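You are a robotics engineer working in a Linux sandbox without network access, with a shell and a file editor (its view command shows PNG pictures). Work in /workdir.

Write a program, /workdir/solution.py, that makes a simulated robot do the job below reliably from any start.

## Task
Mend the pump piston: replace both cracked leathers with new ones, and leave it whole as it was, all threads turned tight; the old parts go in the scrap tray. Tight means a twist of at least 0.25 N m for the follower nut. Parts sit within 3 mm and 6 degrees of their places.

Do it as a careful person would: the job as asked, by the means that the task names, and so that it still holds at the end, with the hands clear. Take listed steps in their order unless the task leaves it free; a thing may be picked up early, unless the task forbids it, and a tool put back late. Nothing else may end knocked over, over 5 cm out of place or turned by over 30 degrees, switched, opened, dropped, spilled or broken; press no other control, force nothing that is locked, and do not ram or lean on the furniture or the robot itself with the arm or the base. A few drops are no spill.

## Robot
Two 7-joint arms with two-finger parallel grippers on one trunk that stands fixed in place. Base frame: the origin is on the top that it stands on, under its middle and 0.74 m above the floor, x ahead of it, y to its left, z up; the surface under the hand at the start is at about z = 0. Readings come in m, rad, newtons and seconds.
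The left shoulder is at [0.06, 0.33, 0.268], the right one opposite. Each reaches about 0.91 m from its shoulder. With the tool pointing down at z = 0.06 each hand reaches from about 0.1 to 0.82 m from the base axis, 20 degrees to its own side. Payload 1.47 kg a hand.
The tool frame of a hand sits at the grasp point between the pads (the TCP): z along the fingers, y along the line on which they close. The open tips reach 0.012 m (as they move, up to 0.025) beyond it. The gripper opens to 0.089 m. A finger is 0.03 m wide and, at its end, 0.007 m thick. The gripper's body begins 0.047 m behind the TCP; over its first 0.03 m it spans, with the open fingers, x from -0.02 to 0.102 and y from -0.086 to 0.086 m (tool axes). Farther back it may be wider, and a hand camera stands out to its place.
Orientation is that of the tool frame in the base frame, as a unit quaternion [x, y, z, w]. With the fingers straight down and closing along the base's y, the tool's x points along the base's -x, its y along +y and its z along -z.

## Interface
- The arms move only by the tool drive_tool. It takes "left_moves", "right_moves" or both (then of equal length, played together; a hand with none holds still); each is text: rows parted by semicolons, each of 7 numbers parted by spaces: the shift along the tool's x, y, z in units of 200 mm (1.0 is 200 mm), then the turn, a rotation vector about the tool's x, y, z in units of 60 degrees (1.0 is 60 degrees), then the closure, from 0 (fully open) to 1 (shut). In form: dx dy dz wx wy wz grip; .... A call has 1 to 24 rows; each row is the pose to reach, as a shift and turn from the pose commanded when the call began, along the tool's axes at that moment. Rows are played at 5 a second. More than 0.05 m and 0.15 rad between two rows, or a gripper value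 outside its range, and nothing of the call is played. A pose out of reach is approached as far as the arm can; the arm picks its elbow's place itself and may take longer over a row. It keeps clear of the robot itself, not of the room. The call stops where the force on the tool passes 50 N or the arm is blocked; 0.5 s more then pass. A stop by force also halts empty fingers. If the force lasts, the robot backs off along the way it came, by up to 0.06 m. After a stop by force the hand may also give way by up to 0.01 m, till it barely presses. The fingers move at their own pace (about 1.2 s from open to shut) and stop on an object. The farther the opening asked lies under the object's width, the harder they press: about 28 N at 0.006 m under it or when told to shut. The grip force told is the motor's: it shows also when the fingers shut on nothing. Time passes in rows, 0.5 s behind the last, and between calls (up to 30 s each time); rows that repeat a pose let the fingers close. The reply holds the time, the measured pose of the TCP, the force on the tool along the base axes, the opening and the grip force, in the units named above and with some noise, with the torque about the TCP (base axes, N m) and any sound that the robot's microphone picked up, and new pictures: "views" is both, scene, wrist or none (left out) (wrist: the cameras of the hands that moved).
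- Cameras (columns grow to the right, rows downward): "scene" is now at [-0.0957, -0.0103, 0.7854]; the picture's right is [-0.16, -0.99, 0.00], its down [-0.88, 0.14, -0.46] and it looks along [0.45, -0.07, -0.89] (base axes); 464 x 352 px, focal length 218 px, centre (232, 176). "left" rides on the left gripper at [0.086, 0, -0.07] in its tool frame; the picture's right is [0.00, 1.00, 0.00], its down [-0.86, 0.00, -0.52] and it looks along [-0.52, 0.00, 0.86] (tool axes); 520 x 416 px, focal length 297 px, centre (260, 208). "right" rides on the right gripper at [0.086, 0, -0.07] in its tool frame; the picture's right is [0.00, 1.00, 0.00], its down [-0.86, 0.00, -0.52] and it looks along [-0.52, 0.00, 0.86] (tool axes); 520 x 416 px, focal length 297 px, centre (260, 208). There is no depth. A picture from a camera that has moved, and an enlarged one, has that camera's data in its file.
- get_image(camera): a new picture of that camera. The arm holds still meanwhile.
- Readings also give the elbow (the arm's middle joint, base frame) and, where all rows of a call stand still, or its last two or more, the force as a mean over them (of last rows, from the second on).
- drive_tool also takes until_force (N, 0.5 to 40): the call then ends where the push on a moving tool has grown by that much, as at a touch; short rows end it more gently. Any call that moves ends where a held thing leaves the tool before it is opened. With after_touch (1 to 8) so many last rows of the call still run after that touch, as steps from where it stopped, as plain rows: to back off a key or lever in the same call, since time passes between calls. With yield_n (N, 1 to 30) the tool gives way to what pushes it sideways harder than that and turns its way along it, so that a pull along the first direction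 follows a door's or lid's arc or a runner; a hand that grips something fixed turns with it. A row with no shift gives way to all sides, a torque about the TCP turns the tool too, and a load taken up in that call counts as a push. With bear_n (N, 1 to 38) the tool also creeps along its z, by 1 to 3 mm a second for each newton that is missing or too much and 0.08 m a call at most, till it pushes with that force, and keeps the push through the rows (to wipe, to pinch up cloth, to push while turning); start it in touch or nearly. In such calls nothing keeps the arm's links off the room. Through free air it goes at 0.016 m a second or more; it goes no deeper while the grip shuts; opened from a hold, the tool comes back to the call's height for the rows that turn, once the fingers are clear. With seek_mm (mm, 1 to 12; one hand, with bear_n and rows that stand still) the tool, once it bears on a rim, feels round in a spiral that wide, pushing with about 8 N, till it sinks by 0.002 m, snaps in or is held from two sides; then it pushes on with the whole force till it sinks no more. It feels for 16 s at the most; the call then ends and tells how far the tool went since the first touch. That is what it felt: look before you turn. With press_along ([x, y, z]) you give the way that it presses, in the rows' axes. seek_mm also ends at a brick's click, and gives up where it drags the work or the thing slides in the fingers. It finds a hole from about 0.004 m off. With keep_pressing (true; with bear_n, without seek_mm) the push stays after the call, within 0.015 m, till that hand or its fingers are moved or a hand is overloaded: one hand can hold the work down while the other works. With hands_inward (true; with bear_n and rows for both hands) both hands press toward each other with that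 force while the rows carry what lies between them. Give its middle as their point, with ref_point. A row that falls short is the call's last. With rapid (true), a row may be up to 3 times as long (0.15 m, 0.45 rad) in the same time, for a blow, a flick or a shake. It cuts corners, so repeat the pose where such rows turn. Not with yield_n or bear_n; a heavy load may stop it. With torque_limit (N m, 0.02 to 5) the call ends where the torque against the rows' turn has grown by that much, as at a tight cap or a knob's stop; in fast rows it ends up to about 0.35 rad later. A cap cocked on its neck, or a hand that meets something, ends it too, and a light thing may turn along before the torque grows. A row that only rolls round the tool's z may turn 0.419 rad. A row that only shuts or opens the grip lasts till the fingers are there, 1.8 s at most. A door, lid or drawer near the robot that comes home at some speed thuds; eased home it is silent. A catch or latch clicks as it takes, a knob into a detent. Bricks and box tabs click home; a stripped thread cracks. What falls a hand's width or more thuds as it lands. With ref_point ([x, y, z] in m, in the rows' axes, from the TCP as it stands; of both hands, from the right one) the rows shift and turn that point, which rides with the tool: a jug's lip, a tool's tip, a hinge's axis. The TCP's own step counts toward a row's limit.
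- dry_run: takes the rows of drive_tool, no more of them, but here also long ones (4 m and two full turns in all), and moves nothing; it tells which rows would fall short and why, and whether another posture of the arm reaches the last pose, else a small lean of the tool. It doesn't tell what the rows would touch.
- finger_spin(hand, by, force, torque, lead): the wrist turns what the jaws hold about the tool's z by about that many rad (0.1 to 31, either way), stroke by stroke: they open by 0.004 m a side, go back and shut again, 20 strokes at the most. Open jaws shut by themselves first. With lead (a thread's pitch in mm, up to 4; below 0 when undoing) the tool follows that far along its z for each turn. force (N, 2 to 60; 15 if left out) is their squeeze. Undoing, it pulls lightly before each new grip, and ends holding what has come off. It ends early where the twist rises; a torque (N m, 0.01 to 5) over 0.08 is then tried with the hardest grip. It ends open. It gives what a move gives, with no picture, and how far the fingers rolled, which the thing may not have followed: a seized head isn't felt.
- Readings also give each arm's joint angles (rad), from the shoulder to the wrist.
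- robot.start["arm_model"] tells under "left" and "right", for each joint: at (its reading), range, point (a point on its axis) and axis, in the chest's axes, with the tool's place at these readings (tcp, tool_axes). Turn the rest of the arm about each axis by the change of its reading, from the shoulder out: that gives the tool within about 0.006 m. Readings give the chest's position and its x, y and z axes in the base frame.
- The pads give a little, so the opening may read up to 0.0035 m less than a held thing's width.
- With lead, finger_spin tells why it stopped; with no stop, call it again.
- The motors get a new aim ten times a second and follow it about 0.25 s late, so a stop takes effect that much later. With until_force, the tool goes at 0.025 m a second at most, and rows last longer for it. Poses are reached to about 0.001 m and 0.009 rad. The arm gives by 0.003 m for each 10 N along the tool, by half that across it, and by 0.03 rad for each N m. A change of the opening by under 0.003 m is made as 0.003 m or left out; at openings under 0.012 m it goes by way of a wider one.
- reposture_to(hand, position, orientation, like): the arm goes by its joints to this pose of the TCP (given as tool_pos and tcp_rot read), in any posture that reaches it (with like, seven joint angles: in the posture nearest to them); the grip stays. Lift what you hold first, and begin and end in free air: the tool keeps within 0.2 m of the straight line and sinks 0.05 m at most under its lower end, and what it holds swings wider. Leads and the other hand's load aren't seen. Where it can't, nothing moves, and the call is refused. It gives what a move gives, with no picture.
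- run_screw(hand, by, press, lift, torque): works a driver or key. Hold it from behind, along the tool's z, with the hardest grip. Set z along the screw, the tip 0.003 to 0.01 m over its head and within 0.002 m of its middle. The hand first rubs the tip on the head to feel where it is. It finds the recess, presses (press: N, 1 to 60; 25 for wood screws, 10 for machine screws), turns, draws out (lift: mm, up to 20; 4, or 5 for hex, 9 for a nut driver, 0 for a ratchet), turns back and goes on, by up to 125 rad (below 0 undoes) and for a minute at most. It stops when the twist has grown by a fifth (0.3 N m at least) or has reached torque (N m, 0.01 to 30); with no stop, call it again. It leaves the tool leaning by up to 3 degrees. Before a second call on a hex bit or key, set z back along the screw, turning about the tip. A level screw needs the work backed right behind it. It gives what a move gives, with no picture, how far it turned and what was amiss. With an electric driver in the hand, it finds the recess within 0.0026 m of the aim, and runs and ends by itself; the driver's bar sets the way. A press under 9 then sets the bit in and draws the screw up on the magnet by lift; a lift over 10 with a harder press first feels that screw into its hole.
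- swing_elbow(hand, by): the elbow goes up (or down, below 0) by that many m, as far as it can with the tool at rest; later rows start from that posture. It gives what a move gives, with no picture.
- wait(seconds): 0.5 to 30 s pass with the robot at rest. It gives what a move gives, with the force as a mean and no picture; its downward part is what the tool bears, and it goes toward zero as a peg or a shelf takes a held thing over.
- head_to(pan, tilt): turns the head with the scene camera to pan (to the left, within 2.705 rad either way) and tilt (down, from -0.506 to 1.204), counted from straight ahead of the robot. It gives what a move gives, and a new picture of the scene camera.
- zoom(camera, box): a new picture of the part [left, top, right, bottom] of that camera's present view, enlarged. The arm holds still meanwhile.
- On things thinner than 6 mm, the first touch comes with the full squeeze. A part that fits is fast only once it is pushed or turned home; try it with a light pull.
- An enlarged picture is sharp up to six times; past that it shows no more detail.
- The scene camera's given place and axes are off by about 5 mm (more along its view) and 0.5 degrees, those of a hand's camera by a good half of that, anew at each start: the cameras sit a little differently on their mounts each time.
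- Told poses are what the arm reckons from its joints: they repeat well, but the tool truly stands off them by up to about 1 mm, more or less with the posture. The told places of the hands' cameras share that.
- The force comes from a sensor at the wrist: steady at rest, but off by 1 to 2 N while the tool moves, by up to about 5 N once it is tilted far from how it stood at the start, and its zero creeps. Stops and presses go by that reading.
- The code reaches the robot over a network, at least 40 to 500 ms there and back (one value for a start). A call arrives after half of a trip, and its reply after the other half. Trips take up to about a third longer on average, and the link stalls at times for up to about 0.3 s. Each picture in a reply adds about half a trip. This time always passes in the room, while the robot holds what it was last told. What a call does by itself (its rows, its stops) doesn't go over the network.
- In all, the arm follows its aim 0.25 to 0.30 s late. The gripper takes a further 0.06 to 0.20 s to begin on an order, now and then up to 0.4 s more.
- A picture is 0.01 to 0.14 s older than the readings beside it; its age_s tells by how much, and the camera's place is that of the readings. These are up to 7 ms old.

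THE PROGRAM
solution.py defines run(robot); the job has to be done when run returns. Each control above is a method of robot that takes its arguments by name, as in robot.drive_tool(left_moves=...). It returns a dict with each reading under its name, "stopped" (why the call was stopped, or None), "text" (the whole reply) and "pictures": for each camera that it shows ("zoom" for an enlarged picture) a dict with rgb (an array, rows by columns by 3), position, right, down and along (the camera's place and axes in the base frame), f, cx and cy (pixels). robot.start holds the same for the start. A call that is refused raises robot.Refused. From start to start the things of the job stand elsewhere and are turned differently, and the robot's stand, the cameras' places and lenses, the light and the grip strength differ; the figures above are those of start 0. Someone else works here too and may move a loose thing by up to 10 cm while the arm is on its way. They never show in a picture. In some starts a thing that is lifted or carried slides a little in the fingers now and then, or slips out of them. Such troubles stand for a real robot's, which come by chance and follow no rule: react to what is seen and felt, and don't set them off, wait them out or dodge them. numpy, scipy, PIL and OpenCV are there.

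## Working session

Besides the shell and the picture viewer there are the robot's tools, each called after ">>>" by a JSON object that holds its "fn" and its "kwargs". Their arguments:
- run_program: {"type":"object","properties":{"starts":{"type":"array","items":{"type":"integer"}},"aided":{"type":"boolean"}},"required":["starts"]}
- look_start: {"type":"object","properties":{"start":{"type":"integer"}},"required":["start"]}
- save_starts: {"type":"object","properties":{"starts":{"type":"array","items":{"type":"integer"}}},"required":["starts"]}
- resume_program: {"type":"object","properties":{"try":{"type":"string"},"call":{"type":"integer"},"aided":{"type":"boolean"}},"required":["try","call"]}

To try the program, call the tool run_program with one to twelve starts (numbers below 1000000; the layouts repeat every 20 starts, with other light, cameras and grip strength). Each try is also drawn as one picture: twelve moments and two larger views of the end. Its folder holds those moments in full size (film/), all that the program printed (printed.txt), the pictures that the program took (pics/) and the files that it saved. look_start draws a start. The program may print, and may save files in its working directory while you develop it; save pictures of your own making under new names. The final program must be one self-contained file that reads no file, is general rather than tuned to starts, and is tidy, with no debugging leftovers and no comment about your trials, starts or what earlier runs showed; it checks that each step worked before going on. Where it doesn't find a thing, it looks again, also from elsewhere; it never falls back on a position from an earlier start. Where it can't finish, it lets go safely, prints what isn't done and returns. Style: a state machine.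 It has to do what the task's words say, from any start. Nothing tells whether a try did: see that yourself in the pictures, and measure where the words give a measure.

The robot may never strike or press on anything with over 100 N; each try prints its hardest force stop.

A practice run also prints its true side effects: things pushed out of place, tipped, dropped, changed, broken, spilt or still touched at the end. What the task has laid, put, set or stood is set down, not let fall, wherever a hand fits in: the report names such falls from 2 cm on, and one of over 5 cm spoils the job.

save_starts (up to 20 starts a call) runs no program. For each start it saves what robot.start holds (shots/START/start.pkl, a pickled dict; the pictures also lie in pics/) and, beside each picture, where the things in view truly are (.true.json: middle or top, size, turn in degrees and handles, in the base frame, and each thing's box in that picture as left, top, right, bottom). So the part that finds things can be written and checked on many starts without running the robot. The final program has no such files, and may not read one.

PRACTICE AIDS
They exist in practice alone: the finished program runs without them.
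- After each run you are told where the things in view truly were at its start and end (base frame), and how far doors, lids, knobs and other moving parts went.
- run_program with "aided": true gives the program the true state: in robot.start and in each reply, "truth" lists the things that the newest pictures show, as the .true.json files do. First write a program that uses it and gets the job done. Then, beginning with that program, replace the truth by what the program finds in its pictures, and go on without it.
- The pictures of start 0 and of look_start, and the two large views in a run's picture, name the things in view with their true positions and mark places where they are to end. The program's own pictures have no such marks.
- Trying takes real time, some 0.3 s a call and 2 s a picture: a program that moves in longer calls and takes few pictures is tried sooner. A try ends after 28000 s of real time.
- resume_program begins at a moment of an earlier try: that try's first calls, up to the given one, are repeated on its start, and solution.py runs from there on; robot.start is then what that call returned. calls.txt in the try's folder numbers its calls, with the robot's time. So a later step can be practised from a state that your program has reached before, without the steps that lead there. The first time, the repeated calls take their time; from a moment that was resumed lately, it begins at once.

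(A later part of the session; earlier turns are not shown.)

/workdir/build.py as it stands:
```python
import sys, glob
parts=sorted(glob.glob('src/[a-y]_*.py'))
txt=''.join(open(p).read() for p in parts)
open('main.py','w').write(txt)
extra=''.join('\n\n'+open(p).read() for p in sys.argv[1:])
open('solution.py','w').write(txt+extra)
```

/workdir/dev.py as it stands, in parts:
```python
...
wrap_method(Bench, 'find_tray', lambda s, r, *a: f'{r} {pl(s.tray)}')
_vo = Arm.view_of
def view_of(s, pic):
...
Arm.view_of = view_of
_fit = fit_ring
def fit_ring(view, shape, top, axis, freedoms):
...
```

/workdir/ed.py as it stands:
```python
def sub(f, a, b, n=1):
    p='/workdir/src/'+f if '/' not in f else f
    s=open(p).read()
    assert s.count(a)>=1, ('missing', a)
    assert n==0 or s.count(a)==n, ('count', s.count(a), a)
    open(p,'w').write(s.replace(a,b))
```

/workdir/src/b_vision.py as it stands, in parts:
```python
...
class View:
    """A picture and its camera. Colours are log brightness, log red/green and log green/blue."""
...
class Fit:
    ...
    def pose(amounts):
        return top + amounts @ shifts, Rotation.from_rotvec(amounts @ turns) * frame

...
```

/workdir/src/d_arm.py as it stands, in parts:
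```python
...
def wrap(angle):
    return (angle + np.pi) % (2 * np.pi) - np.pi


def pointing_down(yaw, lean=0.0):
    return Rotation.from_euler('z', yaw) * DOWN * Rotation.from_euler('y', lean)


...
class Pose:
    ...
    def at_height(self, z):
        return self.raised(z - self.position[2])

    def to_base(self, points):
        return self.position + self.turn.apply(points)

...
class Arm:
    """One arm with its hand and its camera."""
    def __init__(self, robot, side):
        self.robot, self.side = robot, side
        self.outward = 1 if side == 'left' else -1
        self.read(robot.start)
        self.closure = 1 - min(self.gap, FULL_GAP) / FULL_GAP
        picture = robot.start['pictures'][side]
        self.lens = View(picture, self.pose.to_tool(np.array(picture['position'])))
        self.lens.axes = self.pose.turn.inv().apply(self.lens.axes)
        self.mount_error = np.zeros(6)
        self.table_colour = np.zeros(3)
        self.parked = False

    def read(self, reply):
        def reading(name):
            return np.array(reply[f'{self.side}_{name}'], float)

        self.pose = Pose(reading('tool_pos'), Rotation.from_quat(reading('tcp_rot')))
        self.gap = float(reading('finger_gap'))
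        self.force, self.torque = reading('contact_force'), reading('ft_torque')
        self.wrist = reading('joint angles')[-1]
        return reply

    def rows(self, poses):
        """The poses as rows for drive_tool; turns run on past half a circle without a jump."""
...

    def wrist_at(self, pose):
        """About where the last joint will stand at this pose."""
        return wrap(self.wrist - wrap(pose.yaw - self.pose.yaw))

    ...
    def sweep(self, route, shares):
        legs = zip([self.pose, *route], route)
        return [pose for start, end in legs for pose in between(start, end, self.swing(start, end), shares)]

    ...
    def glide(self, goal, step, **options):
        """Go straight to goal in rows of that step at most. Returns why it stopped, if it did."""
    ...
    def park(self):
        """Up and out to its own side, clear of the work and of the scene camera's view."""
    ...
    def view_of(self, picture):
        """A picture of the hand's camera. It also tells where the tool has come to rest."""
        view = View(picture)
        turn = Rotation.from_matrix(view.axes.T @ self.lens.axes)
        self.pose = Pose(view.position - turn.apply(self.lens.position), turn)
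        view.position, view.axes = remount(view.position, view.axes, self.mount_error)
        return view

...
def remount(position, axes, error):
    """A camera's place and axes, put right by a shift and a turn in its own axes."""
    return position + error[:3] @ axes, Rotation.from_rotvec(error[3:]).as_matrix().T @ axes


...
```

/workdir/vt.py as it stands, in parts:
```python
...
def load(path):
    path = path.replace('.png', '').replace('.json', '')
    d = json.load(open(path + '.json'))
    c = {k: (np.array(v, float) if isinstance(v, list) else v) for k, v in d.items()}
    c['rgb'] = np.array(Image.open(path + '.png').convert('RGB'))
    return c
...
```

>>> {"fn": "run_program", "kwargs": {"starts": [0,3,6,12,14,16,17,18]}}

```text
start 0: the program ran to its end; ended at 572 s after 242 calls; force stops 0; side effects: none; picture: runs/018_start0/film.png
truly, at the start (base frame, m): spacer ring middle [0.276, -0.092, 0.117], turned -45.0 degrees; new leather middle [0.211, 0.091, 0.008], turned -125.0 degrees; new leather middle [0.143, 0.022, 0.008], turned 151.0 degrees; follower nut middle [0.276, -0.092, 0.143], turned -45.0 degrees; cracked leather middle [0.276, -0.092, 0.096], turned -45.0 degrees; cracked leather middle [0.276, -0.092, 0.127], turned -45.0 degrees; scrap tray top [0.46, -0.262, 0.004], turned -48.0 degrees; leaflet middle [0.501, 0.016, 0.133], turned -47.0 degrees; scrap tray middle [0.46, -0.262, 0.014], turned -48.0 degrees
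truly, at the end (base frame, m): spacer ring middle [0.276, -0.093, 0.117], turned -44.0 degrees; new leather middle [0.276, -0.092, 0.096], turned 172.0 degrees; new leather middle [0.275, -0.092, 0.127], turned 146.0 degrees; follower nut middle [0.276, -0.092, 0.143], turned 91.0 degrees; cracked leather middle [0.481, -0.288, 0.012], turned -29.0 degrees; cracked leather middle [0.434, -0.233, 0.012], turned -28.0 degrees; scrap tray top [0.46, -0.262, 0.004], turned -48.0 degrees
The piston is mended and the nut is tight.

start 3: the program ran to its end; ended at 564 s after 264 calls; force stops 0; side effects: none; picture: runs/018_start3/film.png
truly, at the start (base frame, m): spacer ring middle [0.276, -0.092, 0.117], turned -45.0 degrees; new leather middle [0.191, 0.091, 0.008], turned -48.0 degrees; new leather middle [0.277, 0.014, 0.008], turned 145.0 degrees; follower nut middle [0.276, -0.092, 0.143], turned -45.0 degrees; cracked leather middle [0.276, -0.092, 0.096], turned -45.0 degrees; cracked leather middle [0.276, -0.092, 0.127], turned -45.0 degrees; scrap tray top [0.46, -0.262, 0.004], turned -48.0 degrees; leaflet middle [0.501, 0.043, 0.133], turned -40.0 degrees; scrap tray middle [0.46, -0.262, 0.014], turned -48.0 degrees
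truly, at the end (base frame, m): spacer ring middle [0.275, -0.092, 0.117], turned -40.0 degrees; new leather middle [0.275, -0.092, 0.096], turned -66.0 degrees; new leather middle [0.275, -0.092, 0.127], turned -173.0 degrees; follower nut middle [0.276, -0.092, 0.143], turned -83.0 degrees; cracked leather middle [0.482, -0.288, 0.012], turned -20.0 degrees; cracked leather middle [0.434, -0.234, 0.012], turned -28.0 degrees; scrap tray top [0.46, -0.262, 0.004], turned -48.0 degrees
thread_on: stopped in row 4 (right hand): the held thing left the tool
The piston is mended and the nut is tight.

start 6: the program ran to its end; ended at 660 s after 316 calls; force stops 0; side effects: none; picture: runs/018_start6/film.png
truly, at the start (base frame, m): spacer ring middle [0.332, 0.149, 0.117], turned -135.0 degrees; new leather middle [0.265, 0.078, 0.008], turned -149.0 degrees; new leather middle [0.436, 0.227, 0.008], turned 92.0 degrees; follower nut middle [0.332, 0.149, 0.143], turned -135.0 degrees; cracked leather middle [0.332, 0.149, 0.096], turned -135.0 degrees; cracked leather middle [0.332, 0.149, 0.127], turned -135.0 degrees; scrap tray top [0.163, -0.035, 0.004], turned -138.0 degrees; leaflet middle [0.583, 0.033, 0.133], turned -129.0 degrees
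truly, at the end (base frame, m): spacer ring middle [0.333, 0.149, 0.117], turned -129.0 degrees; new leather middle [0.333, 0.149, 0.127], turned 76.0 degrees; new leather middle [0.333, 0.148, 0.096], turned 106.0 degrees; follower nut middle [0.332, 0.149, 0.143], turned 107.0 degrees; cracked leather middle [0.138, -0.058, 0.012], turned -178.0 degrees; cracked leather middle [0.191, -0.01, 0.012], turned -178.0 degrees; scrap tray top [0.163, -0.035, 0.004], turned -138.0 degrees
The piston is mended and the nut is tight.

start 12: the program ran to its end; ended at 597 s after 251 calls; force stops 0; side effects: none; picture: runs/018_start12/film.png
truly, at the start (base frame, m): new leather middle [0.341, -0.115, 0.008], turned -136.0 degrees; new leather middle [0.186, 0.091, 0.008], turned -129.0 degrees; follower nut middle [0.23, -0.06, 0.143], turned -90.0 degrees; cracked leather middle [0.23, -0.06, 0.096], turned -90.0 degrees; cracked leather middle [0.23, -0.06, 0.127], turned -90.0 degrees; scrap tray top [0.24, -0.31, 0.004], turned -93.0 degrees; leaflet middle [0.531, -0.015, 0.133], turned -92.0 degrees; scrap tray middle [0.24, -0.31, 0.014], turned -93.0 degrees
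truly, at the end (base frame, m): spacer ring middle [0.23, -0.059, 0.117], turned -90.0 degrees; new leather middle [0.23, -0.06, 0.127], turned -123.0 degrees; new leather middle [0.23, -0.06, 0.096], turned -126.0 degrees; follower nut middle [0.23, -0.06, 0.143], turned -107.0 degrees; cracked leather middle [0.238, -0.344, 0.012], turned -88.0 degrees; cracked leather middle [0.244, -0.268, 0.012], turned -88.0 degrees; scrap tray top [0.24, -0.31, 0.004], turned -93.0 degrees
The piston is mended and the nut is tight.

start 14: the program ran to its end; ended at 600 s after 262 calls; force stops 0; side effects: none; picture: runs/018_start14/film.png
truly, at the start (base frame, m): new leather middle [0.11, -0.002, 0.008], turned -5.0 degrees; new leather middle [0.266, 0.233, 0.008], turned 69.0 degrees; follower nut middle [0.28, -0.11, 0.143], turned -90.0 degrees; cracked leather middle [0.28, -0.11, 0.096], turned -90.0 degrees; cracked leather middle [0.28, -0.11, 0.127], turned -90.0 degrees; scrap tray top [0.29, -0.36, 0.004], turned -93.0 degrees; leaflet middle [0.554, -0.045, 0.133], turned -95.0 degrees; scrap tray middle [0.29, -0.36, 0.014], turned -93.0 degrees
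truly, at the end (base frame, m): spacer ring middle [0.28, -0.11, 0.117], turned -90.0 degrees; new leather middle [0.279, -0.11, 0.127], turned 8.0 degrees; new leather middle [0.28, -0.11, 0.096], turned 68.0 degrees; follower nut middle [0.28, -0.11, 0.143], turned 53.0 degrees; cracked leather middle [0.288, -0.395, 0.012], turned -88.0 degrees; cracked leather middle [0.291, -0.322, 0.012], turned -88.0 degrees; scrap tray top [0.29, -0.36, 0.004], turned -93.0 degrees
fetch: the right arm fell short of its goal
The piston is mended and the nut is tight.

start 16: the program ran to its end; ended at 664 s after 380 calls; force stops 0; side effects: none; picture: runs/018_start16/film.png
truly, at the start (base frame, m): new leather middle [0.104, 0.02, 0.008], turned -72.0 degrees; new leather middle [0.348, 0.127, 0.008], turned 141.0 degrees; follower nut middle [0.23, -0.06, 0.143], turned -90.0 degrees; cracked leather middle [0.23, -0.06, 0.096], turned -90.0 degrees; cracked leather middle [0.23, -0.06, 0.127], turned -90.0 degrees; scrap tray top [0.24, -0.31, 0.004], turned -93.0 degrees; leaflet middle [0.519, -0.011, 0.133], turned -87.0 degrees; scrap tray middle [0.24, -0.31, 0.014], turned -93.0 degrees
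truly, at the end (base frame, m): spacer ring middle [0.23, -0.06, 0.117], turned -77.0 degrees; new leather middle [0.229, -0.06, 0.127], turned -44.0 degrees; new leather middle [0.23, -0.06, 0.096], turned 108.0 degrees; follower nut middle [0.23, -0.06, 0.143], turned 100.0 degrees; cracked leather middle [0.237, -0.343, 0.012], turned -88.0 degrees; cracked leather middle [0.243, -0.272, 0.012], turned -89.0 degrees; scrap tray top [0.24, -0.31, 0.004], turned -93.0 degrees
scrap: the tray is out of reach
fetch: the right arm fell short of its goal
fetch: the right arm fell short of its goal
fetch: the right arm fell short of its goal
The piston is mended and the nut is tight.

start 17: the program ran to its end; ended at 1006 s after 2400 calls; force stops 0; side effects: piston leather0 is still touched; picture: runs/018_start17/film.png
truly, at the start (base frame, m): new leather middle [0.072, 0.189, 0.008], turned 151.0 degrees; new leather middle [0.27, 0.202, 0.008], turned 142.0 degrees; follower nut middle [0.18, 0.09, 0.143], turned -90.0 degrees; cracked leather middle [0.18, 0.09, 0.096], turned -90.0 degrees; cracked leather middle [0.18, 0.09, 0.127], turned -90.0 degrees; scrap tray top [0.19, -0.16, 0.004], turned -93.0 degrees; leaflet middle [0.506, -0.041, 0.133], turned -85.0 degrees
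truly, at the end (base frame, m): spacer ring middle [0.18, 0.091, 0.118], turned -87.0 degrees; new leather middle [0.248, 0.317, 0.529], turned -31.0 degrees; new leather middle [0.179, 0.09, 0.096], turned 140.0 degrees; follower nut middle [0.319, 0.01, 0.008], turned 12.0 degrees; cracked leather middle [0.189, -0.194, 0.012], turned -88.0 degrees; cracked leather middle [0.192, -0.122, 0.012], turned -88.0 degrees; scrap tray top [0.19, -0.16, 0.004], turned -93.0 degrees
fetch: the right arm fell short of its goal
lay_aside: there is no free spot for the upper new leather
lay_aside: there is no free spot for the upper new leather
lay_aside: there is no free spot for the upper new leather
lay_aside: there is no free spot for the upper new leather
lay_aside: there is no free spot for the upper new leather
lay_aside: there is no free spot for the upper new leather
lay_aside: there is no free spot for the upper new leather
lay_aside: there is no free spot for the upper new leather
lay_aside: there is no free spot for the upper new leather
lay_aside: there is no free spot for the upper new leather
lay_aside: there is no free spot for the upper new leather
lay_aside: there is no free spot for the upper new leather
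lay_aside: there is no free spot for the upper new leather
lay_aside: there is no free spot for the upper new leather
Not done: the upper new leather is not on the piston; the follower nut is not on the piston; the nut is not turned tight.

start 18: the program ran to its end; ended at 610 s after 289 calls; force stops 0; side effects: none; picture: runs/018_start18/film.png
truly, at the start (base frame, m): new leather middle [0.107, 0.033, 0.008], turned -26.0 degrees; new leather middle [0.312, 0.0, 0.008], turned -159.0 degrees; follower nut middle [0.28, -0.21, 0.143], turned -90.0 degrees; cracked leather middle [0.28, -0.21, 0.096], turned -90.0 degrees; cracked leather middle [0.28, -0.21, 0.127], turned -90.0 degrees; scrap tray top [0.29, -0.46, 0.004], turned -93.0 degrees; leaflet middle [0.472, -0.266, 0.133], turned -89.0 degrees; scrap tray middle [0.29, -0.46, 0.014], turned -93.0 degrees
truly, at the end (base frame, m): spacer ring middle [0.28, -0.21, 0.117], turned -85.0 degrees; new leather middle [0.279, -0.21, 0.127], turned -27.0 degrees; new leather middle [0.279, -0.21, 0.096], turned -161.0 degrees; follower nut middle [0.28, -0.21, 0.143], turned -126.0 degrees; cracked leather middle [0.288, -0.495, 0.012], turned -88.0 degrees; cracked leather middle [0.292, -0.422, 0.012], turned -88.0 degrees; scrap tray top [0.29, -0.46, 0.004], turned -93.0 degrees
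fetch: the spacer has moved
fetch: the spacer has moved
The piston is mended and the nut is tight.
```

```bash
cd /workdir; for s in 0 3 6 12 14 16 17 18; do tail -1 runs/018_start$s/log.txt; done; echo; grep -B8 -A22 TROUBLE runs/018_start3/log.txt | cut -c1-200; echo; grep -h crept runs/018_start0/log.txt | awk '{$1="";$2="";$3="";print}' | tr '\n' ';'
```

```text
 571.4 #242 p48 END real 324 s
 564.0 #264 p53 END real 315 s
 660.1 #316 p53 END real 386 s
 597.0 #251 p47 END real 321 s
 600.1 #262 p50 END real 338 s
 663.5 #380 p57 END real 375 s
1005.8 #2400 p41 END real 1126 s
 609.8 #289 p58 END real 346 s

 322.2 #151 p31       crept [-0.8 -0.7 -0.4]
 322.2 #151 p31       fit s0.76 d [ 0.14 -0.41  0.  ] col [-0.18 -0.07 -0.06]
 322.2 #151 p31    find_part spacer True [ 0.1208 -0.1327  0.027 ]
 326.1 #153 p32       crept [-0.6 -0.7 -0.2]
 326.1 #153 p32       fit s0.66 d [ 0.06 -0.35  0.  ] col [-0.28 -0.1  -0.04]
 326.1 #153 p32    find_part spacer True [ 0.1209 -0.133   0.027 ]
 331.1 #157 p32 STATE thread_on spacer
 332.4 #159 p32     drive_tool stopped in row 4 (right hand): the held thing left the tool
 332.4 #159 p32   TROUBLE stopped in row 4 (right hand): the held thing left the tool ['thread_on', 'travel', 'follow', 'move']
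 332.4 #159 p32 STATE recover spacer
 338.8 #161 p32 STATE fetch spacer
 347.7 #167 p34    find_part spacer True [ 0.1196 -0.1395  0.027 ]
 347.7 #168 p34    plan right yaw -90 lean 0.0 via [[0.25, -0.319, 0.55], [0.12, -0.14, 0.22], [0.12, -0.14, 0.1]]
 353.1 #171 p35       crept [-0.6 -0.7 -0.3]
 353.1 #171 p35       fit s0.72 d [1.26 5.53 0.  ] col [ 0.22 -0.06 -0.07]
 353.1 #171 p35    find_part spacer True [ 0.1208 -0.134   0.027 ]
 355.1 #173 p36       crept [-0.8 -0.6 -0.3]
 355.1 #173 p36       fit s0.78 d [-0.36 -0.28  0.  ] col [-0.24 -0.08 -0.05]
 355.1 #173 p36    find_part spacer True [ 0.1205 -0.1343  0.027 ]
 358.9 #175 p37       crept [-0.8 -0.8  0.1]
 358.9 #175 p37       fit s0.70 d [ 0.01 -0.73  0.  ] col [-0.19 -0.1  -0.04]
 358.9 #175 p37    find_part spacer True [ 0.1205 -0.135   0.027 ]
 365.8 #181 p37 STATE thread_on spacer
 370.7 #186 p38       crept [-1.  -0.9 -0.2]
 370.7 #186 p38       fit s0.63 d [-0.14  0.45 -0.66] col [-0.28 -0.13 -0.02]
 370.7 #186 p38    measure_held [-1.2723 -0.1584  3.0593] tilt -0.3 base [ 0.2739 -0.0919  0.1853] gap 0.0428 F [-0.4 -0.3 -1.5]
 378.3 #191 p39       crept [-0.8 -0.9 -0.3]
 378.3 #191 p39       fit s0.60 d [-0.05  0.02 -0.07] col [-0.43 -0.1   0.01]
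 378.3 #191 p39    measure_held [-1.2494 -0.206   3.1329] tilt -0.3 base [ 0.2748 -0.093   0.1312] gap 0.0428 F [ 0.1 -0.4 -1.6]
 382.0 #194 p40       crept [-0.6 -0.9 -0.4]
 382.0 #194 p40       fit s0.63 d [-0.51 -0.03 -0.89] col [-0.22 -0.06 -0.04]

   crept [-1. 0.7 -0.4];   crept [-0.3 -0.4 0. ];   crept [0. 2. 0.2];   crept [-1.2 0.8 0.1];   crept [ 0.6 -0.1 -0.1];   crept [ 1. 0.2 -0. ];   crept [-0.5 0.7 -0.2];   crept [-1.2 1. 0.1];   crept [-1.2 0.9 0.3];   crept [-1.3 0.6 -0.2];   crept [-0.8 0.4 0. ];   crept [-1.2 0.9 -0.4];   crept [-1.3 0.4 -0. ];   crept [-1.1 0.9 0.1];   crept [-0.9 0.9 0.1];   crept [-0.9 0.5 0.3];   crept [-1.3 0.5 -0.1];   crept [-0.6 1. 0.1];   crept [-1. 0.6 -0.4];   crept [-0.8 0.6 0. ];   crept [-0.5 -0.1 0. ];   crept [-1.1 -0.5 -0.2];   crept [-0.6 -0.2 -0.3];   crept [-1.1 0.8 0.1];   crept [-0.8 0.9 -0.2];   crept [-1. 0.9 -0.2];   crept [-1.2 0.7 0.2];   crept [-1.1 0.7 -0.1];   crept [-0.9 0.8 0.1];   crept [-1.3 0.6 -0.2];   crept [-0.8 0.7 -0.1];   crept [-1.2 0.8 -0.1];   crept [-1. 0.9 0.1];   crept [-1.2 1. -0.3];   crept [-1.2 1.3 -0.2];   crept [-0.8 0.8 0. ];   crept [-1. 0.8 0.2];   crept [-1. 0.7 -0.1];   crept [-1. 1. -0.];   crept [-1.2 0.9 0.2];   crept [-1.1 1. 0.1];   crept [-1.2 1. 0.3];   crept [-0.9 0.8 0.1];   crept [-0.2 1.7 -0.1];
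```

```bash
cd /workdir && for s in 14 16; do echo == $s; grep -v "dry:\|crept" runs/018_start$s/log.txt | grep -B3 -A3 TROUBLE | cut -c1-200; done; echo == 17; grep -v "dry:\|crept" runs/018_start17/log.txt | grep -B4 -A16 -m1 TROUBLE | cut -c1-200; echo == 18;  grep -v "dry:\|crept" runs/018_start18/log.txt | grep -B5 -A2 TROUBLE | cut -c1-200; cat runs/018_start*/log.txt | grep dry: | sed 's/.*row [0-9]*: //' | cut -c1-40 | sed 's/; short.*//' | sort | uniq -c | sort -rn | head
```

```text
== 14
 392.1 #180 p36    find_part upper new leather True [ 0.1088 -0.0044  0.016 ]
 394.4 #182 p37       fit s0.74 d [0.91 0.79 0.  ] col [-0.43  0.38  0.33]
 394.4 #182 p37    find_part upper new leather True [ 0.1098 -0.0036  0.016 ]
 398.1 #183 p37   TROUBLE the right arm fell short of its goal ['fetch', 'move']
 398.1 #183 p37 STATE recover upper new leather
 408.5 #186 p37 STATE fetch upper new leather
 408.5 #189 p37    plan right yaw -105 lean 0.0 via [[0.11, -0.002, 0.22], [0.11, -0.004, 0.22], [0.11, -0.004, 0.095]]
== 16
 253.4 #68 p14    measure_held [-1.1662  0.5653  8.9954] tilt -0.1 base [ 0.2317 -0.0606  0.2107] gap 0.0507 F [-0.1  0.  -0.2]
 253.4 #68 p14 STATE scrap upper cracked leather
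 253.4 #80 p14    plan None
 253.4 #80 p14   TROUBLE the tray is out of reach ['scrap']
 253.4 #80 p14 STATE recover upper cracked leather
 256.3 #81 p14 STATE scrap upper cracked leather
 256.3 #86 p14    plan right yaw -120 lean 0.0 via [[0.231, -0.06, 0.22], [0.224, -0.267, 0.22], [0.224, -0.267, 0.099]]
--
 342.0 #144 p25    find_part lower new leather True [0.3491 0.1262 0.016 ]
 344.3 #146 p26       fit s0.86 d [0.58 0.59 0.  ] col [-0.55  0.41  0.41]
 344.3 #146 p26    find_part lower new leather True [0.3497 0.1268 0.016 ]
 345.9 #147 p26   TROUBLE the right arm fell short of its goal ['fetch', 'move']
 345.9 #147 p26 STATE recover lower new leather
 353.9 #150 p26 STATE fetch lower new leather
 353.9 #178 p26    plan right yaw 30 lean -0.2 via [[0.351, 0.125, 0.22], [0.3, 0.125, 0.22], [0.346, 0.124, 0.22], [0.346, 0.124, 0.098]]
 359.6 #179 p26   TROUBLE the right arm fell short of its goal ['fetch', 'follow', 'move']
 359.6 #179 p26 STATE recover lower new leather
 360.8 #180 p26 STATE fetch lower new leather
 360.8 #203 p26    plan right yaw 15 lean -0.2 via [[0.344, 0.124, 0.221], [0.345, 0.126, 0.22], [0.345, 0.126, 0.098]]
 365.5 #204 p26   TROUBLE the right arm fell short of its goal ['fetch', 'follow', 'move']
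 365.5 #204 p26 STATE recover lower new leather
 366.8 #205 p26 STATE fetch lower new leather
 366.8 #228 p26    plan right yaw 15 lean -0.2 via [[0.347, 0.124, 0.222], [0.345, 0.126, 0.22], [0.345, 0.126, 0.098]]
== 17
 422.0 #195 p37       fit s0.77 d [-9.4   8.59  0.  ] col [-0.35  0.36  0.31]
 422.0 #195 p37    find_part upper new leather True [0.0719 0.1894 0.016 ]
 424.4 #197 p38       fit s0.78 d [-0.4   0.04  0.  ] col [-0.42  0.37  0.33]
 424.4 #197 p38    find_part upper new leather True [0.0715 0.1895 0.016 ]
 427.9 #198 p38   TROUBLE the right arm fell short of its goal ['fetch', 'move']
 427.9 #198 p38 STATE recover upper new leather
 434.2 #201 p38 STATE fetch upper new leather
 434.2 #379 p38    plan None
 485.6 #424 p38    plan left yaw -120 lean 0.2 via [[0.25, 0.32, 0.55], [0.069, 0.186, 0.22], [0.069, 0.186, 0.098]]
 504.3 #428 p39       fit s0.85 d [ 0.53 -4.8   0.  ] col [-0.32  0.37  0.3 ]
 504.3 #428 p39    find_part upper new leather True [0.072  0.1846 0.016 ]
 506.7 #430 p40       fit s0.78 d [-0.21 -0.04  0.  ] col [-0.54  0.37  0.31]
 506.7 #430 p40    find_part upper new leather True [0.0718 0.1846 0.016 ]
 511.0 #432 p41       fit s0.64 d [-0.06 -0.4   0.  ] col [-0.76  0.37  0.29]
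 511.0 #432 p41    find_part upper new leather True [0.0717 0.1842 0.016 ]
 514.9 #434 p41 STATE lay_aside upper new leather
 514.9 #440 p41    plan None
 514.9 #446 p41    plan None
 514.9 #452 p41    plan None
 514.9 #458 p41    plan None
 514.9 #464 p41    plan None
== 18
 332.1 #150 p29    plan right yaw -90 lean 0.0 via [[0.279, -0.211, 0.22], [0.279, -0.079, 0.22], [0.279, -0.079, 0.1]]
 336.5 #154 p30       fit s0.71 d [-0.08  0.06  0.  ] col [-0.   -0.05 -0.06]
 336.5 #154 p30    find_part spacer True [ 0.2793 -0.0789  0.027 ]
 338.7 #156 p31       fit s0.11 d [12.27  1.23  0.  ] col [-0.03  0.01  0.01]
 338.7 #156 p31    find_part spacer True [ 0.2906 -0.0268  0.027 ]
 338.7 #156 p31   TROUBLE the spacer has moved ['fetch']
 338.7 #156 p31 STATE recover spacer
 347.3 #159 p31 STATE fetch spacer
 347.3 #160 p31    plan right yaw -90 lean 0.0 via [[0.279, -0.078, 0.22], [0.291, -0.027, 0.22], [0.291, -0.027, 0.1]]
 350.3 #163 p32       fit s0.05 d [  1.79 -10.07   0.  ] col [ 0.07 -0.   -0.01]
 350.3 #163 p32    find_part spacer True [0.2978 0.004  0.027 ]
 350.3 #163 p32   TROUBLE the spacer has moved ['fetch']
 350.3 #163 p32 STATE recover spacer
 353.0 #165 p32 STATE fetch spacer
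   1344 joint 1, 7 at its end (1 is at the shoul
    303 the arm would meet the robot's body; sho
    223 joint 1, 2, 7 at its end (1 is at the sh
    186 the arm would meet the other arm
    148 joint 2, 7 at its end (1 is at the shoul
     73 joint 1 at its end (1 is at the shoulder
     42 the arm is stretched
      6 joint 2, 4 at its end (1 is at the shoul
```

```bash
cd /workdir && python3 - <<'E'
import pickle, numpy as np
np.set_printoptions(precision=4,suppress=True,linewidth=200)
d=pickle.load(open('shots/17/start.pkl','rb'))
print([k for k in d]); 
for side in ('right','left'):
    m=d['arm_model'][side]
    print(side, type(m), list(m) if isinstance(m,dict) else '')
    for k,v in m.items():
        if isinstance(v,list) and isinstance(v[0],dict):
            for j in v: print('  ',j)
        else: print(k,v)
print(d['right_tcp_rot'], d['right_tool_pos'], d['chest position'], d['chest axes'])
E
grep -h "calibrate \[" runs/018_start*/log.txt | cut -c15-; grep "dry:" runs/018_start16/log.txt | cut -c1-170 | awk 'NR%6==1' | head -20; grep "plan\|STATE fetch" runs/018_start16/log.txt | cut -c1-170 | head -30
```

```text
['stopped', 'text', 'clock', 'left_tool_pos', 'left_tcp_rot', 'left_contact_force', 'left_ft_torque', 'left_finger_gap', 'left_grip_force', 'left_joint angles', 'left_elbow', 'right_tool_pos', 'right_tcp_rot', 'right_contact_force', 'right_ft_torque', 'right_finger_gap', 'right_grip_force', 'right_joint angles', 'right_elbow', 'chest position', 'chest axes', 'head pan, tilt', 'pictures', 'arm_model']
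right <class 'dict'> ['at', 'range', 'point', 'axis', 'slides', 'tcp', 'tool_axes']
at [0.75014, 0.08465, 0.10996, 1.56085, -0.00925, 1.49697, -2.28115]
range [[-3.05433, 3.05433], [-2.02458, 2.05949], [-3.05433, 3.05433], [-0.05236, 3.15905], [-3.05433, 3.05433], [-1.65806, 3.10669], [-3.05433, 3.05433]]
point [[0.06, -0.33, 0.0], [0.06, -0.33, 0.0], [0.0781, -0.3131, 0.292], [0.1122, -0.2735, 0.2876], [0.3393, -0.0107, 0.3395], [0.3393, -0.0107, 0.3395], [0.3888, 0.0469, 0.2425]]
axis [[0.0, 0.0, 1.0], [-0.6817, 0.7316, 0.0], [0.0618, 0.0576, 0.9964], [-0.7576, 0.6527, 0.0093], [0.6504, 0.756, -0.0741], [-0.758, 0.6522, 0.0001], [-0.0003, -0.0002, -1.0]]
slides [False, False, False, False, False, False, False]
tcp [0.3888, 0.0469, 0.0927]
tool_axes [[-1.0, 0.0002, 0.0003], [0.0002, 1.0, -0.0002], [-0.0003, -0.0002, -1.0]]
left <class 'dict'> ['at', 'range', 'point', 'axis', 'slides', 'tcp', 'tool_axes']
at [-0.97407, -0.58853, 0.45396, 2.04081, 0.24784, 1.63939, 2.57104]
range [[-3.05433, 3.05433], [-2.02458, 2.05949], [-3.05433, 3.05433], [-0.05236, 3.15905], [-3.05433, 3.05433], [-1.65806, 3.10669], [-3.05433, 3.05433]]
point [[0.06, 0.33, 0.0], [0.06, 0.33, 0.0], [-0.0314, 0.1955, 0.2437], [0.0097, 0.215, 0.2699], [0.303, 0.3811, 0.3682], [0.303, 0.3811, 0.3682], [0.367, 0.4221, 0.2712]]
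axis [[0.0, 0.0, -1.0], [-0.8272, 0.5619, 0.0], [0.3119, 0.4592, -0.8318], [-0.5385, 0.8067, 0.2434], [-0.8392, -0.5396, -0.068], [-0.5408, 0.8412, -0.0013], [-0.0002, 0.0014, 1.0]]
slides [False, False, False, False, False, False, False]
tcp [0.367, 0.4219, 0.1214]
tool_axes [[-1.0, -0.0007, -0.0002], [-0.0007, 1.0, -0.0014], [0.0002, -0.0014, -1.0]]
[0.0, 1.0, 0.0, 0.0] [0.3889, 0.0469, 0.3606] [0.0001, -0.0001, 0.268] [[1.0, 0.0, 0.0], [0.0, 1.0, 0.0], [0.0, 0.0, 1.0]]
   calibrate [-3.727   1.0151 -0.7638 -5.9939 -3.5919  0.868 ] stud [ 0.2757 -0.0913  0.147 ]
   calibrate [ 4.1164  4.6199  3.5457 -5.4847  1.2182 -0.7492] stud [ 0.2309 -0.0604  0.147 ]
   calibrate [ 1.4215  0.3503 -3.7305 -1.3847  0.9026  0.0906] stud [ 0.2792 -0.1103  0.147 ]
   calibrate [ 0.0856  0.9791  0.394  -3.6999 -2.4748 -0.8517] stud [ 0.2311 -0.0596  0.147 ]
   calibrate [-1.4688 -1.1017 -2.7464 -0.374   4.8494  3.5829] stud [0.1798 0.0903 0.147 ]
   calibrate [ 0.4017  0.0982 -2.1678 -8.524   0.2012 -0.8313] stud [ 0.2798 -0.2096  0.147 ]
   calibrate [ 3.7324 -0.188   0.8215 -1.2616  1.0615 -0.2982] stud [ 0.2755 -0.0919  0.147 ]
    calibrate [-1.323   0.0298  2.5978  2.3051 -1.6754 -0.8244] stud [0.3324 0.1482 0.147 ]
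 253.4 #69 p14     dry: right hand would fall short: row 12, 13, 14, 15 (row 12: the arm would meet the robot's body; short by 0.02 m and 0.0 rad; another posture of the 
 253.4 #75 p14     dry: right hand would fall short: row 12, 13, 14, 15 (row 12: the arm would meet the robot's body; short by 0.004 m and 0.0 rad; another posture of the
 256.3 #82 p14     dry: right hand would fall short: row 12, 13, 14, 15 (row 12: the arm would meet the robot's body; short by 0.022 m and 0.0 rad; another posture of the
 353.9 #153 p26     dry: right hand would fall short: row 9, 10, 11, 12 (row 9: joint 1 at its end (1 is at the shoulder); short by 0.011 m and 0.0 rad; another posture o
 353.9 #159 p26     dry: right hand would fall short: row 9, 10, 11, 12 (row 9: joint 1 at its end (1 is at the shoulder); short by 0.011 m and 0.0 rad; another posture o
 353.9 #165 p26     dry: right hand would fall short: row 4, 5, 6, 7, 8, 9, 10, 11, 12, 13, 14, 15 (row 4: joint 1 at its end (1 is at the shoulder); short by 0.002 m and
 353.9 #171 p26     dry: right hand would fall short: row 4, 5, 6, 9, 10, 11, 12, 13, 14, 15 (row 4: joint 1 at its end (1 is at the shoulder); short by 0.003 m and 0.14 
 353.9 #177 p26     dry: right hand would fall short: row 4 (row 4: joint 1 at its end (1 is at the shoulder); short by 0.003 m and 0.244 rad; another posture of the arm 
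 360.8 #186 p26     dry: right hand would fall short: row 9, 12, 13, 14, 15, 16, 17, 18 (row 9: joint 1 at its end (1 is at the shoulder); short by 0.003 m and 0.0 rad; a
 360.8 #192 p26     dry: right hand would fall short: row 9, 12, 13, 14, 15, 16, 17, 18 (row 9: joint 1 at its end (1 is at the shoulder); short by 0.003 m and 0.0 rad; a
 360.8 #198 p26     dry: right hand would fall short: row 4, 5, 6, 7, 8, 9, 10, 11, 12, 13, 14, 15, 16, 17, 18 (row 4: joint 1 at its end (1 is at the shoulder); short by
 366.8 #207 p26     dry: right hand would fall short: row 12, 13, 14, 15, 16, 17, 18 (row 12: joint 1 at its end (1 is at the shoulder); short by 0.031 m and 0.0 rad; ano
 366.8 #213 p26     dry: right hand would fall short: row 12, 13, 14, 15, 16, 17, 18 (row 12: joint 1 at its end (1 is at the shoulder); short by 0.031 m and 0.0 rad; ano
 366.8 #219 p26     dry: right hand would fall short: row 12, 13, 14, 15, 16, 17, 18 (row 12: joint 1 at its end (1 is at the shoulder); short by 0.031 m and 0.0 rad; ano
 366.8 #225 p26     dry: right hand would fall short: row 7, 8, 9, 10, 11, 12, 13, 14, 15, 16, 17, 18 (row 7: joint 1 at its end (1 is at the shoulder); short by 0.008 m 
 471.4 #305 p44     dry: right hand would fall short: row 14, 15, 16, 17, 18 (row 14: the arm would meet the robot's body; short by 0.015 m and 0.0 rad; no clear posture 
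 216.6 #44 p10    plan right yaw -90 lean 0.0 via [[0.232, -0.061, 0.22], [0.231, 0.102, 0.22], [0.231, 0.102, 0.097]]
 253.4 #80 p14    plan None
 256.3 #86 p14    plan right yaw -120 lean 0.0 via [[0.231, -0.06, 0.22], [0.224, -0.267, 0.22], [0.224, -0.267, 0.099]]
 259.3 #89 p15    plan right yaw -90 lean 0.0 via [[0.224, -0.266, 0.22], [0.243, -0.271, 0.22], [0.243, -0.271, 0.099]]
 290.0 #111 p18    plan right yaw -45 lean 0.0 via [[0.232, -0.059, 0.22], [0.342, -0.172, 0.22], [0.342, -0.172, 0.1]]
 321.0 #131 p22    plan right yaw -90 lean 0.0 via [[0.231, -0.058, 0.22], [0.238, -0.343, 0.22], [0.238, -0.343, 0.099]]
 334.8 #139 p24 STATE fetch lower new leather
 334.8 #140 p24    plan right yaw -45 lean 0.0 via [[0.237, -0.343, 0.22], [0.333, 0.126, 0.22], [0.333, 0.126, 0.095]]
 353.9 #150 p26 STATE fetch lower new leather
 353.9 #178 p26    plan right yaw 30 lean -0.2 via [[0.351, 0.125, 0.22], [0.3, 0.125, 0.22], [0.346, 0.124, 0.22], [0.346, 0.124, 0.098]]
 360.8 #180 p26 STATE fetch lower new leather
 360.8 #203 p26    plan right yaw 15 lean -0.2 via [[0.344, 0.124, 0.221], [0.345, 0.126, 0.22], [0.345, 0.126, 0.098]]
 366.8 #205 p26 STATE fetch lower new leather
 366.8 #228 p26    plan right yaw 15 lean -0.2 via [[0.347, 0.124, 0.222], [0.345, 0.126, 0.22], [0.345, 0.126, 0.098]]
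 384.3 #240 p29    plan right yaw 0 lean 0.0 via [[0.346, 0.126, 0.22], [0.322, 0.105, 0.22], [0.322, 0.105, 0.099]]
 398.9 #250 p32 STATE fetch lower new leather
 398.9 #251 p32    plan right yaw -75 lean 0.0 via [[0.321, 0.104, 0.22], [0.326, 0.104, 0.22], [0.326, 0.104, 0.095]]
 438.8 #278 p38 STATE fetch spacer
 438.8 #279 p38    plan right yaw -60 lean 0.0 via [[0.231, -0.059, 0.22], [0.343, -0.172, 0.22], [0.343, -0.172, 0.1]]
 471.4 #303 p44 STATE fetch upper new leather
 471.4 #310 p44    plan right yaw -120 lean 0.0 via [[0.231, -0.058, 0.22], [0.091, 0.02, 0.22], [0.091, 0.02, 0.095]]
 507.7 #335 p50 STATE fetch follower nut
 507.7 #336 p50    plan right yaw -90 lean 0.0 via [[0.23, -0.058, 0.22], [0.231, 0.101, 0.22], [0.231, 0.101, 0.097]]
```

```bash
cd /workdir && grep -v "dry:\|crept" runs/018_start17/log.txt | grep "plan r" | cut -c1-200; python3 - <<'E'
from ed import sub
sub('d_arm.py','''        self.wrist = reading('joint angles')[-1]
''','''        self.joints = reading('joint angles')
''')
sub('d_arm.py','wrap(self.wrist - wrap(','wrap(self.joints[-1] - wrap(')
sub('d_arm.py','''        picture = robot.start['pictures'][side]
''','''        self.model = {key: np.array(value, float) for key, value in robot.start['arm_model'][side].items()}
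        self.chest = np.array(robot.start['chest position'])
        picture = robot.start['pictures'][side]
''')
sub('d_arm.py','''    def wrist_at(self, pose):''','''    def tool_at(self, joints):
        model = self.model
        position, turn = model['tcp'], Rotation.from_matrix(model['tool_axes'].T)
        for point, axis, change in reversed(list(zip(model['point'], model['axis'], joints - model['at']))):
            step = Rotation.from_rotvec(axis * change)
            position, turn = point + step.apply(position - point), step * turn
        return Pose(position + self.chest, turn)

    def upright_posture(self, pose):
        """The joint angles that reach a pose with the elbow straight up."""
        x, y, _ = pose.position - self.model['point'][0]
        bearing = -self.outward * np.arctan2(y, x)
        guess = np.array([bearing, 0, 0, 1.6, 0, 1.4, wrap(bearing + self.outward * pose.yaw - np.pi)])

        def misfit(joints):
            tool = self.tool_at(joints)
            return np.concatenate([100 * (tool.position - pose.position), 20 * (tool.turn.inv() * pose.turn).as_rotvec(), joints[2:3]])

        return least_squares(misfit, guess).x

    def wrist_at(self, pose):''')
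sub('d_arm.py','''        """A picture of the hand's camera. It also tells where the tool has come to rest."""
        view = View(picture)
        turn = Rotation.from_matrix(view.axes.T @ self.lens.axes)
        self.pose = Pose(view.position - turn.apply(self.lens.position), turn)
        view.position, view.axes = remount(view.position, view.axes, self.mount_error)
''','''        """A picture of the hand's camera, placed by the tool's reading and the camera's learnt mount."""
        view = View(picture)
        position, axes = remount(self.lens.position, self.lens.axes, self.mount_error)
        view.position, view.axes = self.pose.to_base(position), self.pose.turn.apply(axes)
''')
s=open('/workdir/dev.py').read()
i=s.index('_vo = Arm.view_of'); j=s.index('_fit = fit_ring')
open('/workdir/dev.py','w').write(s[:i]+s[j:])
E
cat > e2.py <<'E'
np.set_printoptions(precision=2, suppress=True, linewidth=220)
def run(robot):
    R, L = Arm(robot, 'right'), Arm(robot, 'left')
    R.park(); L.park()
    def say(A, t=''): print(t, A.side, np.round(A.pose.position, 3), round(np.degrees(A.pose.yaw)), A.joints, 'ideal', A.upright_posture(A.pose))
    def rep(A, p, yaw, lean=0.0):
        g = Pose(np.array(p), pointing_down(np.radians(yaw), lean))
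        try: r = A.read(robot.reposture_to(hand=A.side, position=list(p), orientation=g.turn.as_quat().tolist(), like=A.upright_posture(g).tolist())); A.parked = False; say(A, 'rep t=%.1f' % r['clock'])
        except robot.Refused as e: print('refused', e)
    def mv(A, p, yaw):
        s = A.glide(Pose(np.array(p), pointing_down(np.radians(yaw))), 0.04); say(A, 'mv %s' % s)
    def reach(A, p, leans=(0.0,)):
        for lean in leans:
            o = ''
            for yaw in range(-180, 180, 30):
                g = Pose(np.array(p), pointing_down(np.radians(yaw), lean))
                t = robot.dry_run(**A.rows(A.sweep([g.at_height(0.25), g], (0.33, 0.67, 1))))['text']
                o += ' %d:%s' % (yaw, 'OK' if 'every row' in t else ('body' if 'body' in t.split(';')[0] else 'arm' if 'other arm' in t.split(';')[0] else 'jnt') + ('+' if 'another posture' in t else ''))
            print('  reach', A.side, p, lean, o)
    print(robot.start['right_tcp_rot'], robot.wait(seconds=0.5)['right_tcp_rot'])
    say(R); rep(R, [0.25, -0.05, 0.36], -90)
    for p in ([0.24, -0.27, 0.028], [0.24, -0.345, 0.028], [0.35, 0.13, 0.024], [0.11, 0.0, 0.024], [0.1, 0.02, 0.024]): reach(R, p)
    reach(R, [0.072, 0.189, 0.024], (0, 0.2, -0.2))
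    mv(R, [0.24, -0.3, 0.3], -90); mv(R, [0.35, 0.15, 0.3], -20); mv(R, [0.2, 0.09, 0.3], -180); mv(R, [0.2, 0.09, 0.3], 20); mv(R, [0.2, 0.09, 0.3], -90); mv(R, [0.25, -0.05, 0.3], -90)
    R.read(robot.swing_elbow(hand='right', by=0.3)); say(R, 'swing')
    R.park(); say(R)
    rep(L, [0.25, 0.2, 0.36], 90)
    reach(L, [0.072, 0.189, 0.024], (0, 0.2, -0.2, 0.35, -0.35))
    reach(L, [0.3, 0.1, 0.024])
E
python3 build.py e2.py
```

```text
 212.9 #49 p10    plan right yaw -90 lean 0.0 via [[0.18, 0.09, 0.22], [0.318, 0.01, 0.22], [0.318, 0.01, 0.097]]
 245.4 #69 p14    plan right yaw -90 lean 0.0 via [[0.18, 0.091, 0.22], [0.199, -0.132, 0.22], [0.199, -0.132, 0.099]]
 248.6 #72 p15    plan right yaw -90 lean 0.0 via [[0.199, -0.132, 0.22], [0.191, -0.122, 0.22], [0.191, -0.122, 0.099]]
 281.1 #95 p18    plan right yaw -90 lean 0.0 via [[0.178, 0.089, 0.22], [0.236, 0.303, 0.22], [0.236, 0.303, 0.1]]
 316.4 #117 p22    plan right yaw -90 lean 0.0 via [[0.179, 0.09, 0.22], [0.188, -0.194, 0.22], [0.188, -0.194, 0.099]]
 332.2 #126 p24    plan right yaw -90 lean 0.0 via [[0.188, -0.194, 0.22], [0.28, 0.193, 0.22], [0.28, 0.193, 0.095]]
 372.9 #153 p30    plan right yaw -90 lean 0.0 via [[0.178, 0.09, 0.22], [0.237, 0.303, 0.22], [0.237, 0.303, 0.1]]
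 413.5 #191 p36    plan right yaw -15 lean 0.0 via [[0.179, 0.091, 0.22], [0.081, 0.181, 0.22], [0.081, 0.181, 0.095]]
```

>>> {"fn": "run_program", "kwargs": {"starts": [17], "aided": true}}

```text
start 17: the program ran to its end; ended at 96 s after 190 calls; force stops 0; side effects: none; picture: runs/019_start17/film.png
truly, at the start (base frame, m): new leather middle [0.072, 0.189, 0.008], turned 151.0 degrees; new leather middle [0.27, 0.202, 0.008], turned 142.0 degrees; follower nut middle [0.18, 0.09, 0.143], turned -90.0 degrees; cracked leather middle [0.18, 0.09, 0.096], turned -90.0 degrees; cracked leather middle [0.18, 0.09, 0.127], turned -90.0 degrees; scrap tray top [0.19, -0.16, 0.004], turned -93.0 degrees; leaflet middle [0.506, -0.041, 0.133], turned -85.0 degrees
truly, at the end (base frame, m): new leather middle [0.072, 0.189, 0.008], turned 151.0 degrees; new leather middle [0.27, 0.202, 0.008], turned 142.0 degrees; follower nut middle [0.18, 0.09, 0.143], turned -90.0 degrees; cracked leather middle [0.18, 0.09, 0.096], turned -90.0 degrees; cracked leather middle [0.18, 0.09, 0.127], turned -90.0 degrees; scrap tray top [0.19, -0.16, 0.004], turned -93.0 degrees; leaflet middle [0.506, -0.041, 0.133], turned -85.0 degrees
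4] 0.0  -180:OK -150:OK -120:OK -90:body -60:body -30:OK 0:body 30:body 60:OK 90:body 120:body 150:OK
  reach right [0.072, 0.189, 0.024] 0  -180:arm -150:arm -120:arm -90:arm -60:arm -30:arm+ 0:arm 30:arm 60:body+ 90:OK 120:OK 150:OK
  reach right [0.072, 0.189, 0.024] 0.2  -180:arm -150:arm+ -120:OK -90:arm -60:arm -30:arm+ 0:arm 30:arm 60:body 90:arm 120:arm 150:arm
  reach right [0.072, 0.189, 0.024] -0.2  -180:arm -150:arm -120:arm -90:arm -60:arm -30:arm 0:arm 30:arm+ 60:body+ 90:OK 120:OK 150:OK
mv None right [ 0.24 -0.3   0.3 ] -90 [ 0.76 -1.16 -0.31  2.59 -0.28  1.69 -0.97] ideal [ 0.16 -1.08  0.    2.6   0.    1.61 -1.41]
mv None right [0.35 0.15 0.3 ] -20 [ 1.21  0.3  -0.23  1.46  0.07  1.39 -1.81] ideal [ 1.03  0.29  0.    1.46  0.    1.39 -1.77]
mv None right [0.2  0.09 0.3 ] -180 [ 1.5  -0.13 -0.23  1.97 -0.03  1.3   1.27] ideal [ 1.25 -0.12  0.    1.97  0.    1.3   1.25]
mv None right [0.2  0.09 0.3 ] 20 [ 1.66 -0.13 -0.38  1.97 -0.05  1.3  -2.2 ] ideal [ 1.25 -0.12  0.    1.97 -0.    1.29 -2.24]
mv None right [0.2  0.09 0.3 ] -90 [ 1.56 -0.13 -0.29  1.97 -0.04  1.29 -0.29] ideal [ 1.25 -0.13 -0.    1.97 -0.    1.29 -0.32]
mv None right [ 0.25 -0.05  0.3 ] -90 [ 1.46 -0.53 -0.38  2.29 -0.19  1.35 -0.41] ideal [ 0.98 -0.48  0.    2.29 -0.    1.33 -0.59]
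swing right [ 0.25 -0.05  0.3 ] -90 [ 1.24 -0.49 -0.21  2.29 -0.1   1.34 -0.5 ] ideal [ 0.98 -0.48 -0.    2.29 -0.    1.33 -0.59]
 right [ 0.25 -0.32  0.55] -57 [ 1.13 -0.73 -0.35  1.55 -0.3   2.27 -1.47] ideal [ 0.05 -0.61  0.    1.58  0.    2.17 -2.09]
rep t=78.9 left [0.25 0.2  0.36] 90 [ 0.6  -0.83  0.    2.33 -0.    1.65 -0.97] ideal [ 0.61 -0.83 -0.    2.33 -0.    1.65 -0.97]
  reach left [0.072, 0.189, 0.024] 0  -180:body -150:body -120:body -90:body -60:body -30:jnt+ 0:body 30:body 60:jnt+ 90:jnt+ 120:jnt+ 150:jnt+
  reach left [0.072, 0.189, 0.024] 0.2  -180:body -150:jnt+ -120:OK -90:body -60:body -30:OK 0:body 30:body 60:body 90:body 120:body 150:body
  reach left [0.072, 0.189, 0.024] -0.2  -180:body -150:body -120:body -90:body -60:body -30:body 0:body 30:body+ 60:OK 90:OK 120:OK 150:body+
  reach left [0.072, 0.189, 0.024] 0.35  -180:body -150:OK -120:OK -90:body+ -60:OK -30:OK 0:body 30:body 60:body 90:body 120:body 150:body
  reach left [0.072, 0.189, 0.024] -0.35  -180:body -150:body -120:body -90:body -60:body -30:body 0:body 30:OK 60:OK 90:OK 120:OK 150:OK
  reach left [0.3, 0.1, 0.024] 0.0  -180:OK -150:OK -120:jnt+ -90:OK -60:OK -30:OK 0:OK 30:OK 60:OK 90:OK 120:OK 150:OK
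```

```bash
cd /workdir && head -9 runs/019_start17/printed.txt | cut -c1-220
```

```text
[0.0, 1.0, 0.0, 0.0] [0.479, 0.878, -0.001, 0.0]
 right [ 0.25 -0.32  0.55] -57 [ 1.13 -0.73 -0.35  1.55 -0.3   2.27 -1.48] ideal [ 0.06 -0.61  0.    1.57 -0.    2.17 -2.09]
rep t=19.3 right [ 0.25 -0.05  0.36] -90 [ 0.95 -0.46  0.02  2.1   0.01  1.5  -0.61] ideal [ 0.98 -0.46  0.    2.1  -0.    1.5  -0.6 ]
  reach right [0.24, -0.27, 0.028] 0.0  -180:OK -150:OK -120:OK -90:OK -60:OK -30:OK 0:OK 30:OK 60:body+ 90:OK 120:OK 150:OK
  reach right [0.24, -0.345, 0.028] 0.0  -180:OK -150:OK -120:OK -90:OK -60:OK -30:OK 0:body 30:OK 60:OK 90:OK 120:OK 150:OK
  reach right [0.35, 0.13, 0.024] 0.0  -180:OK -150:OK -120:OK -90:OK -60:OK -30:OK 0:OK 30:OK 60:OK 90:OK 120:OK 150:OK
  reach right [0.11, 0.0, 0.024] 0.0  -180:OK -150:OK -120:OK -90:body -60:OK -30:OK 0:body 30:OK 60:OK 90:body 120:OK 150:OK
  reach right [0.1, 0.02, 0.024] 0.0  -180:OK -150:OK -120:OK -90:body -60:body -30:OK 0:body 30:body 60:OK 90:body 120:body 150:OK
  reach right [0.072, 0.189, 0.024] 0  -180:arm -150:arm -120:arm -90:arm -60:arm -30:arm+ 0:arm 30:arm 60:body+ 90:OK 120:OK 150:OK
```

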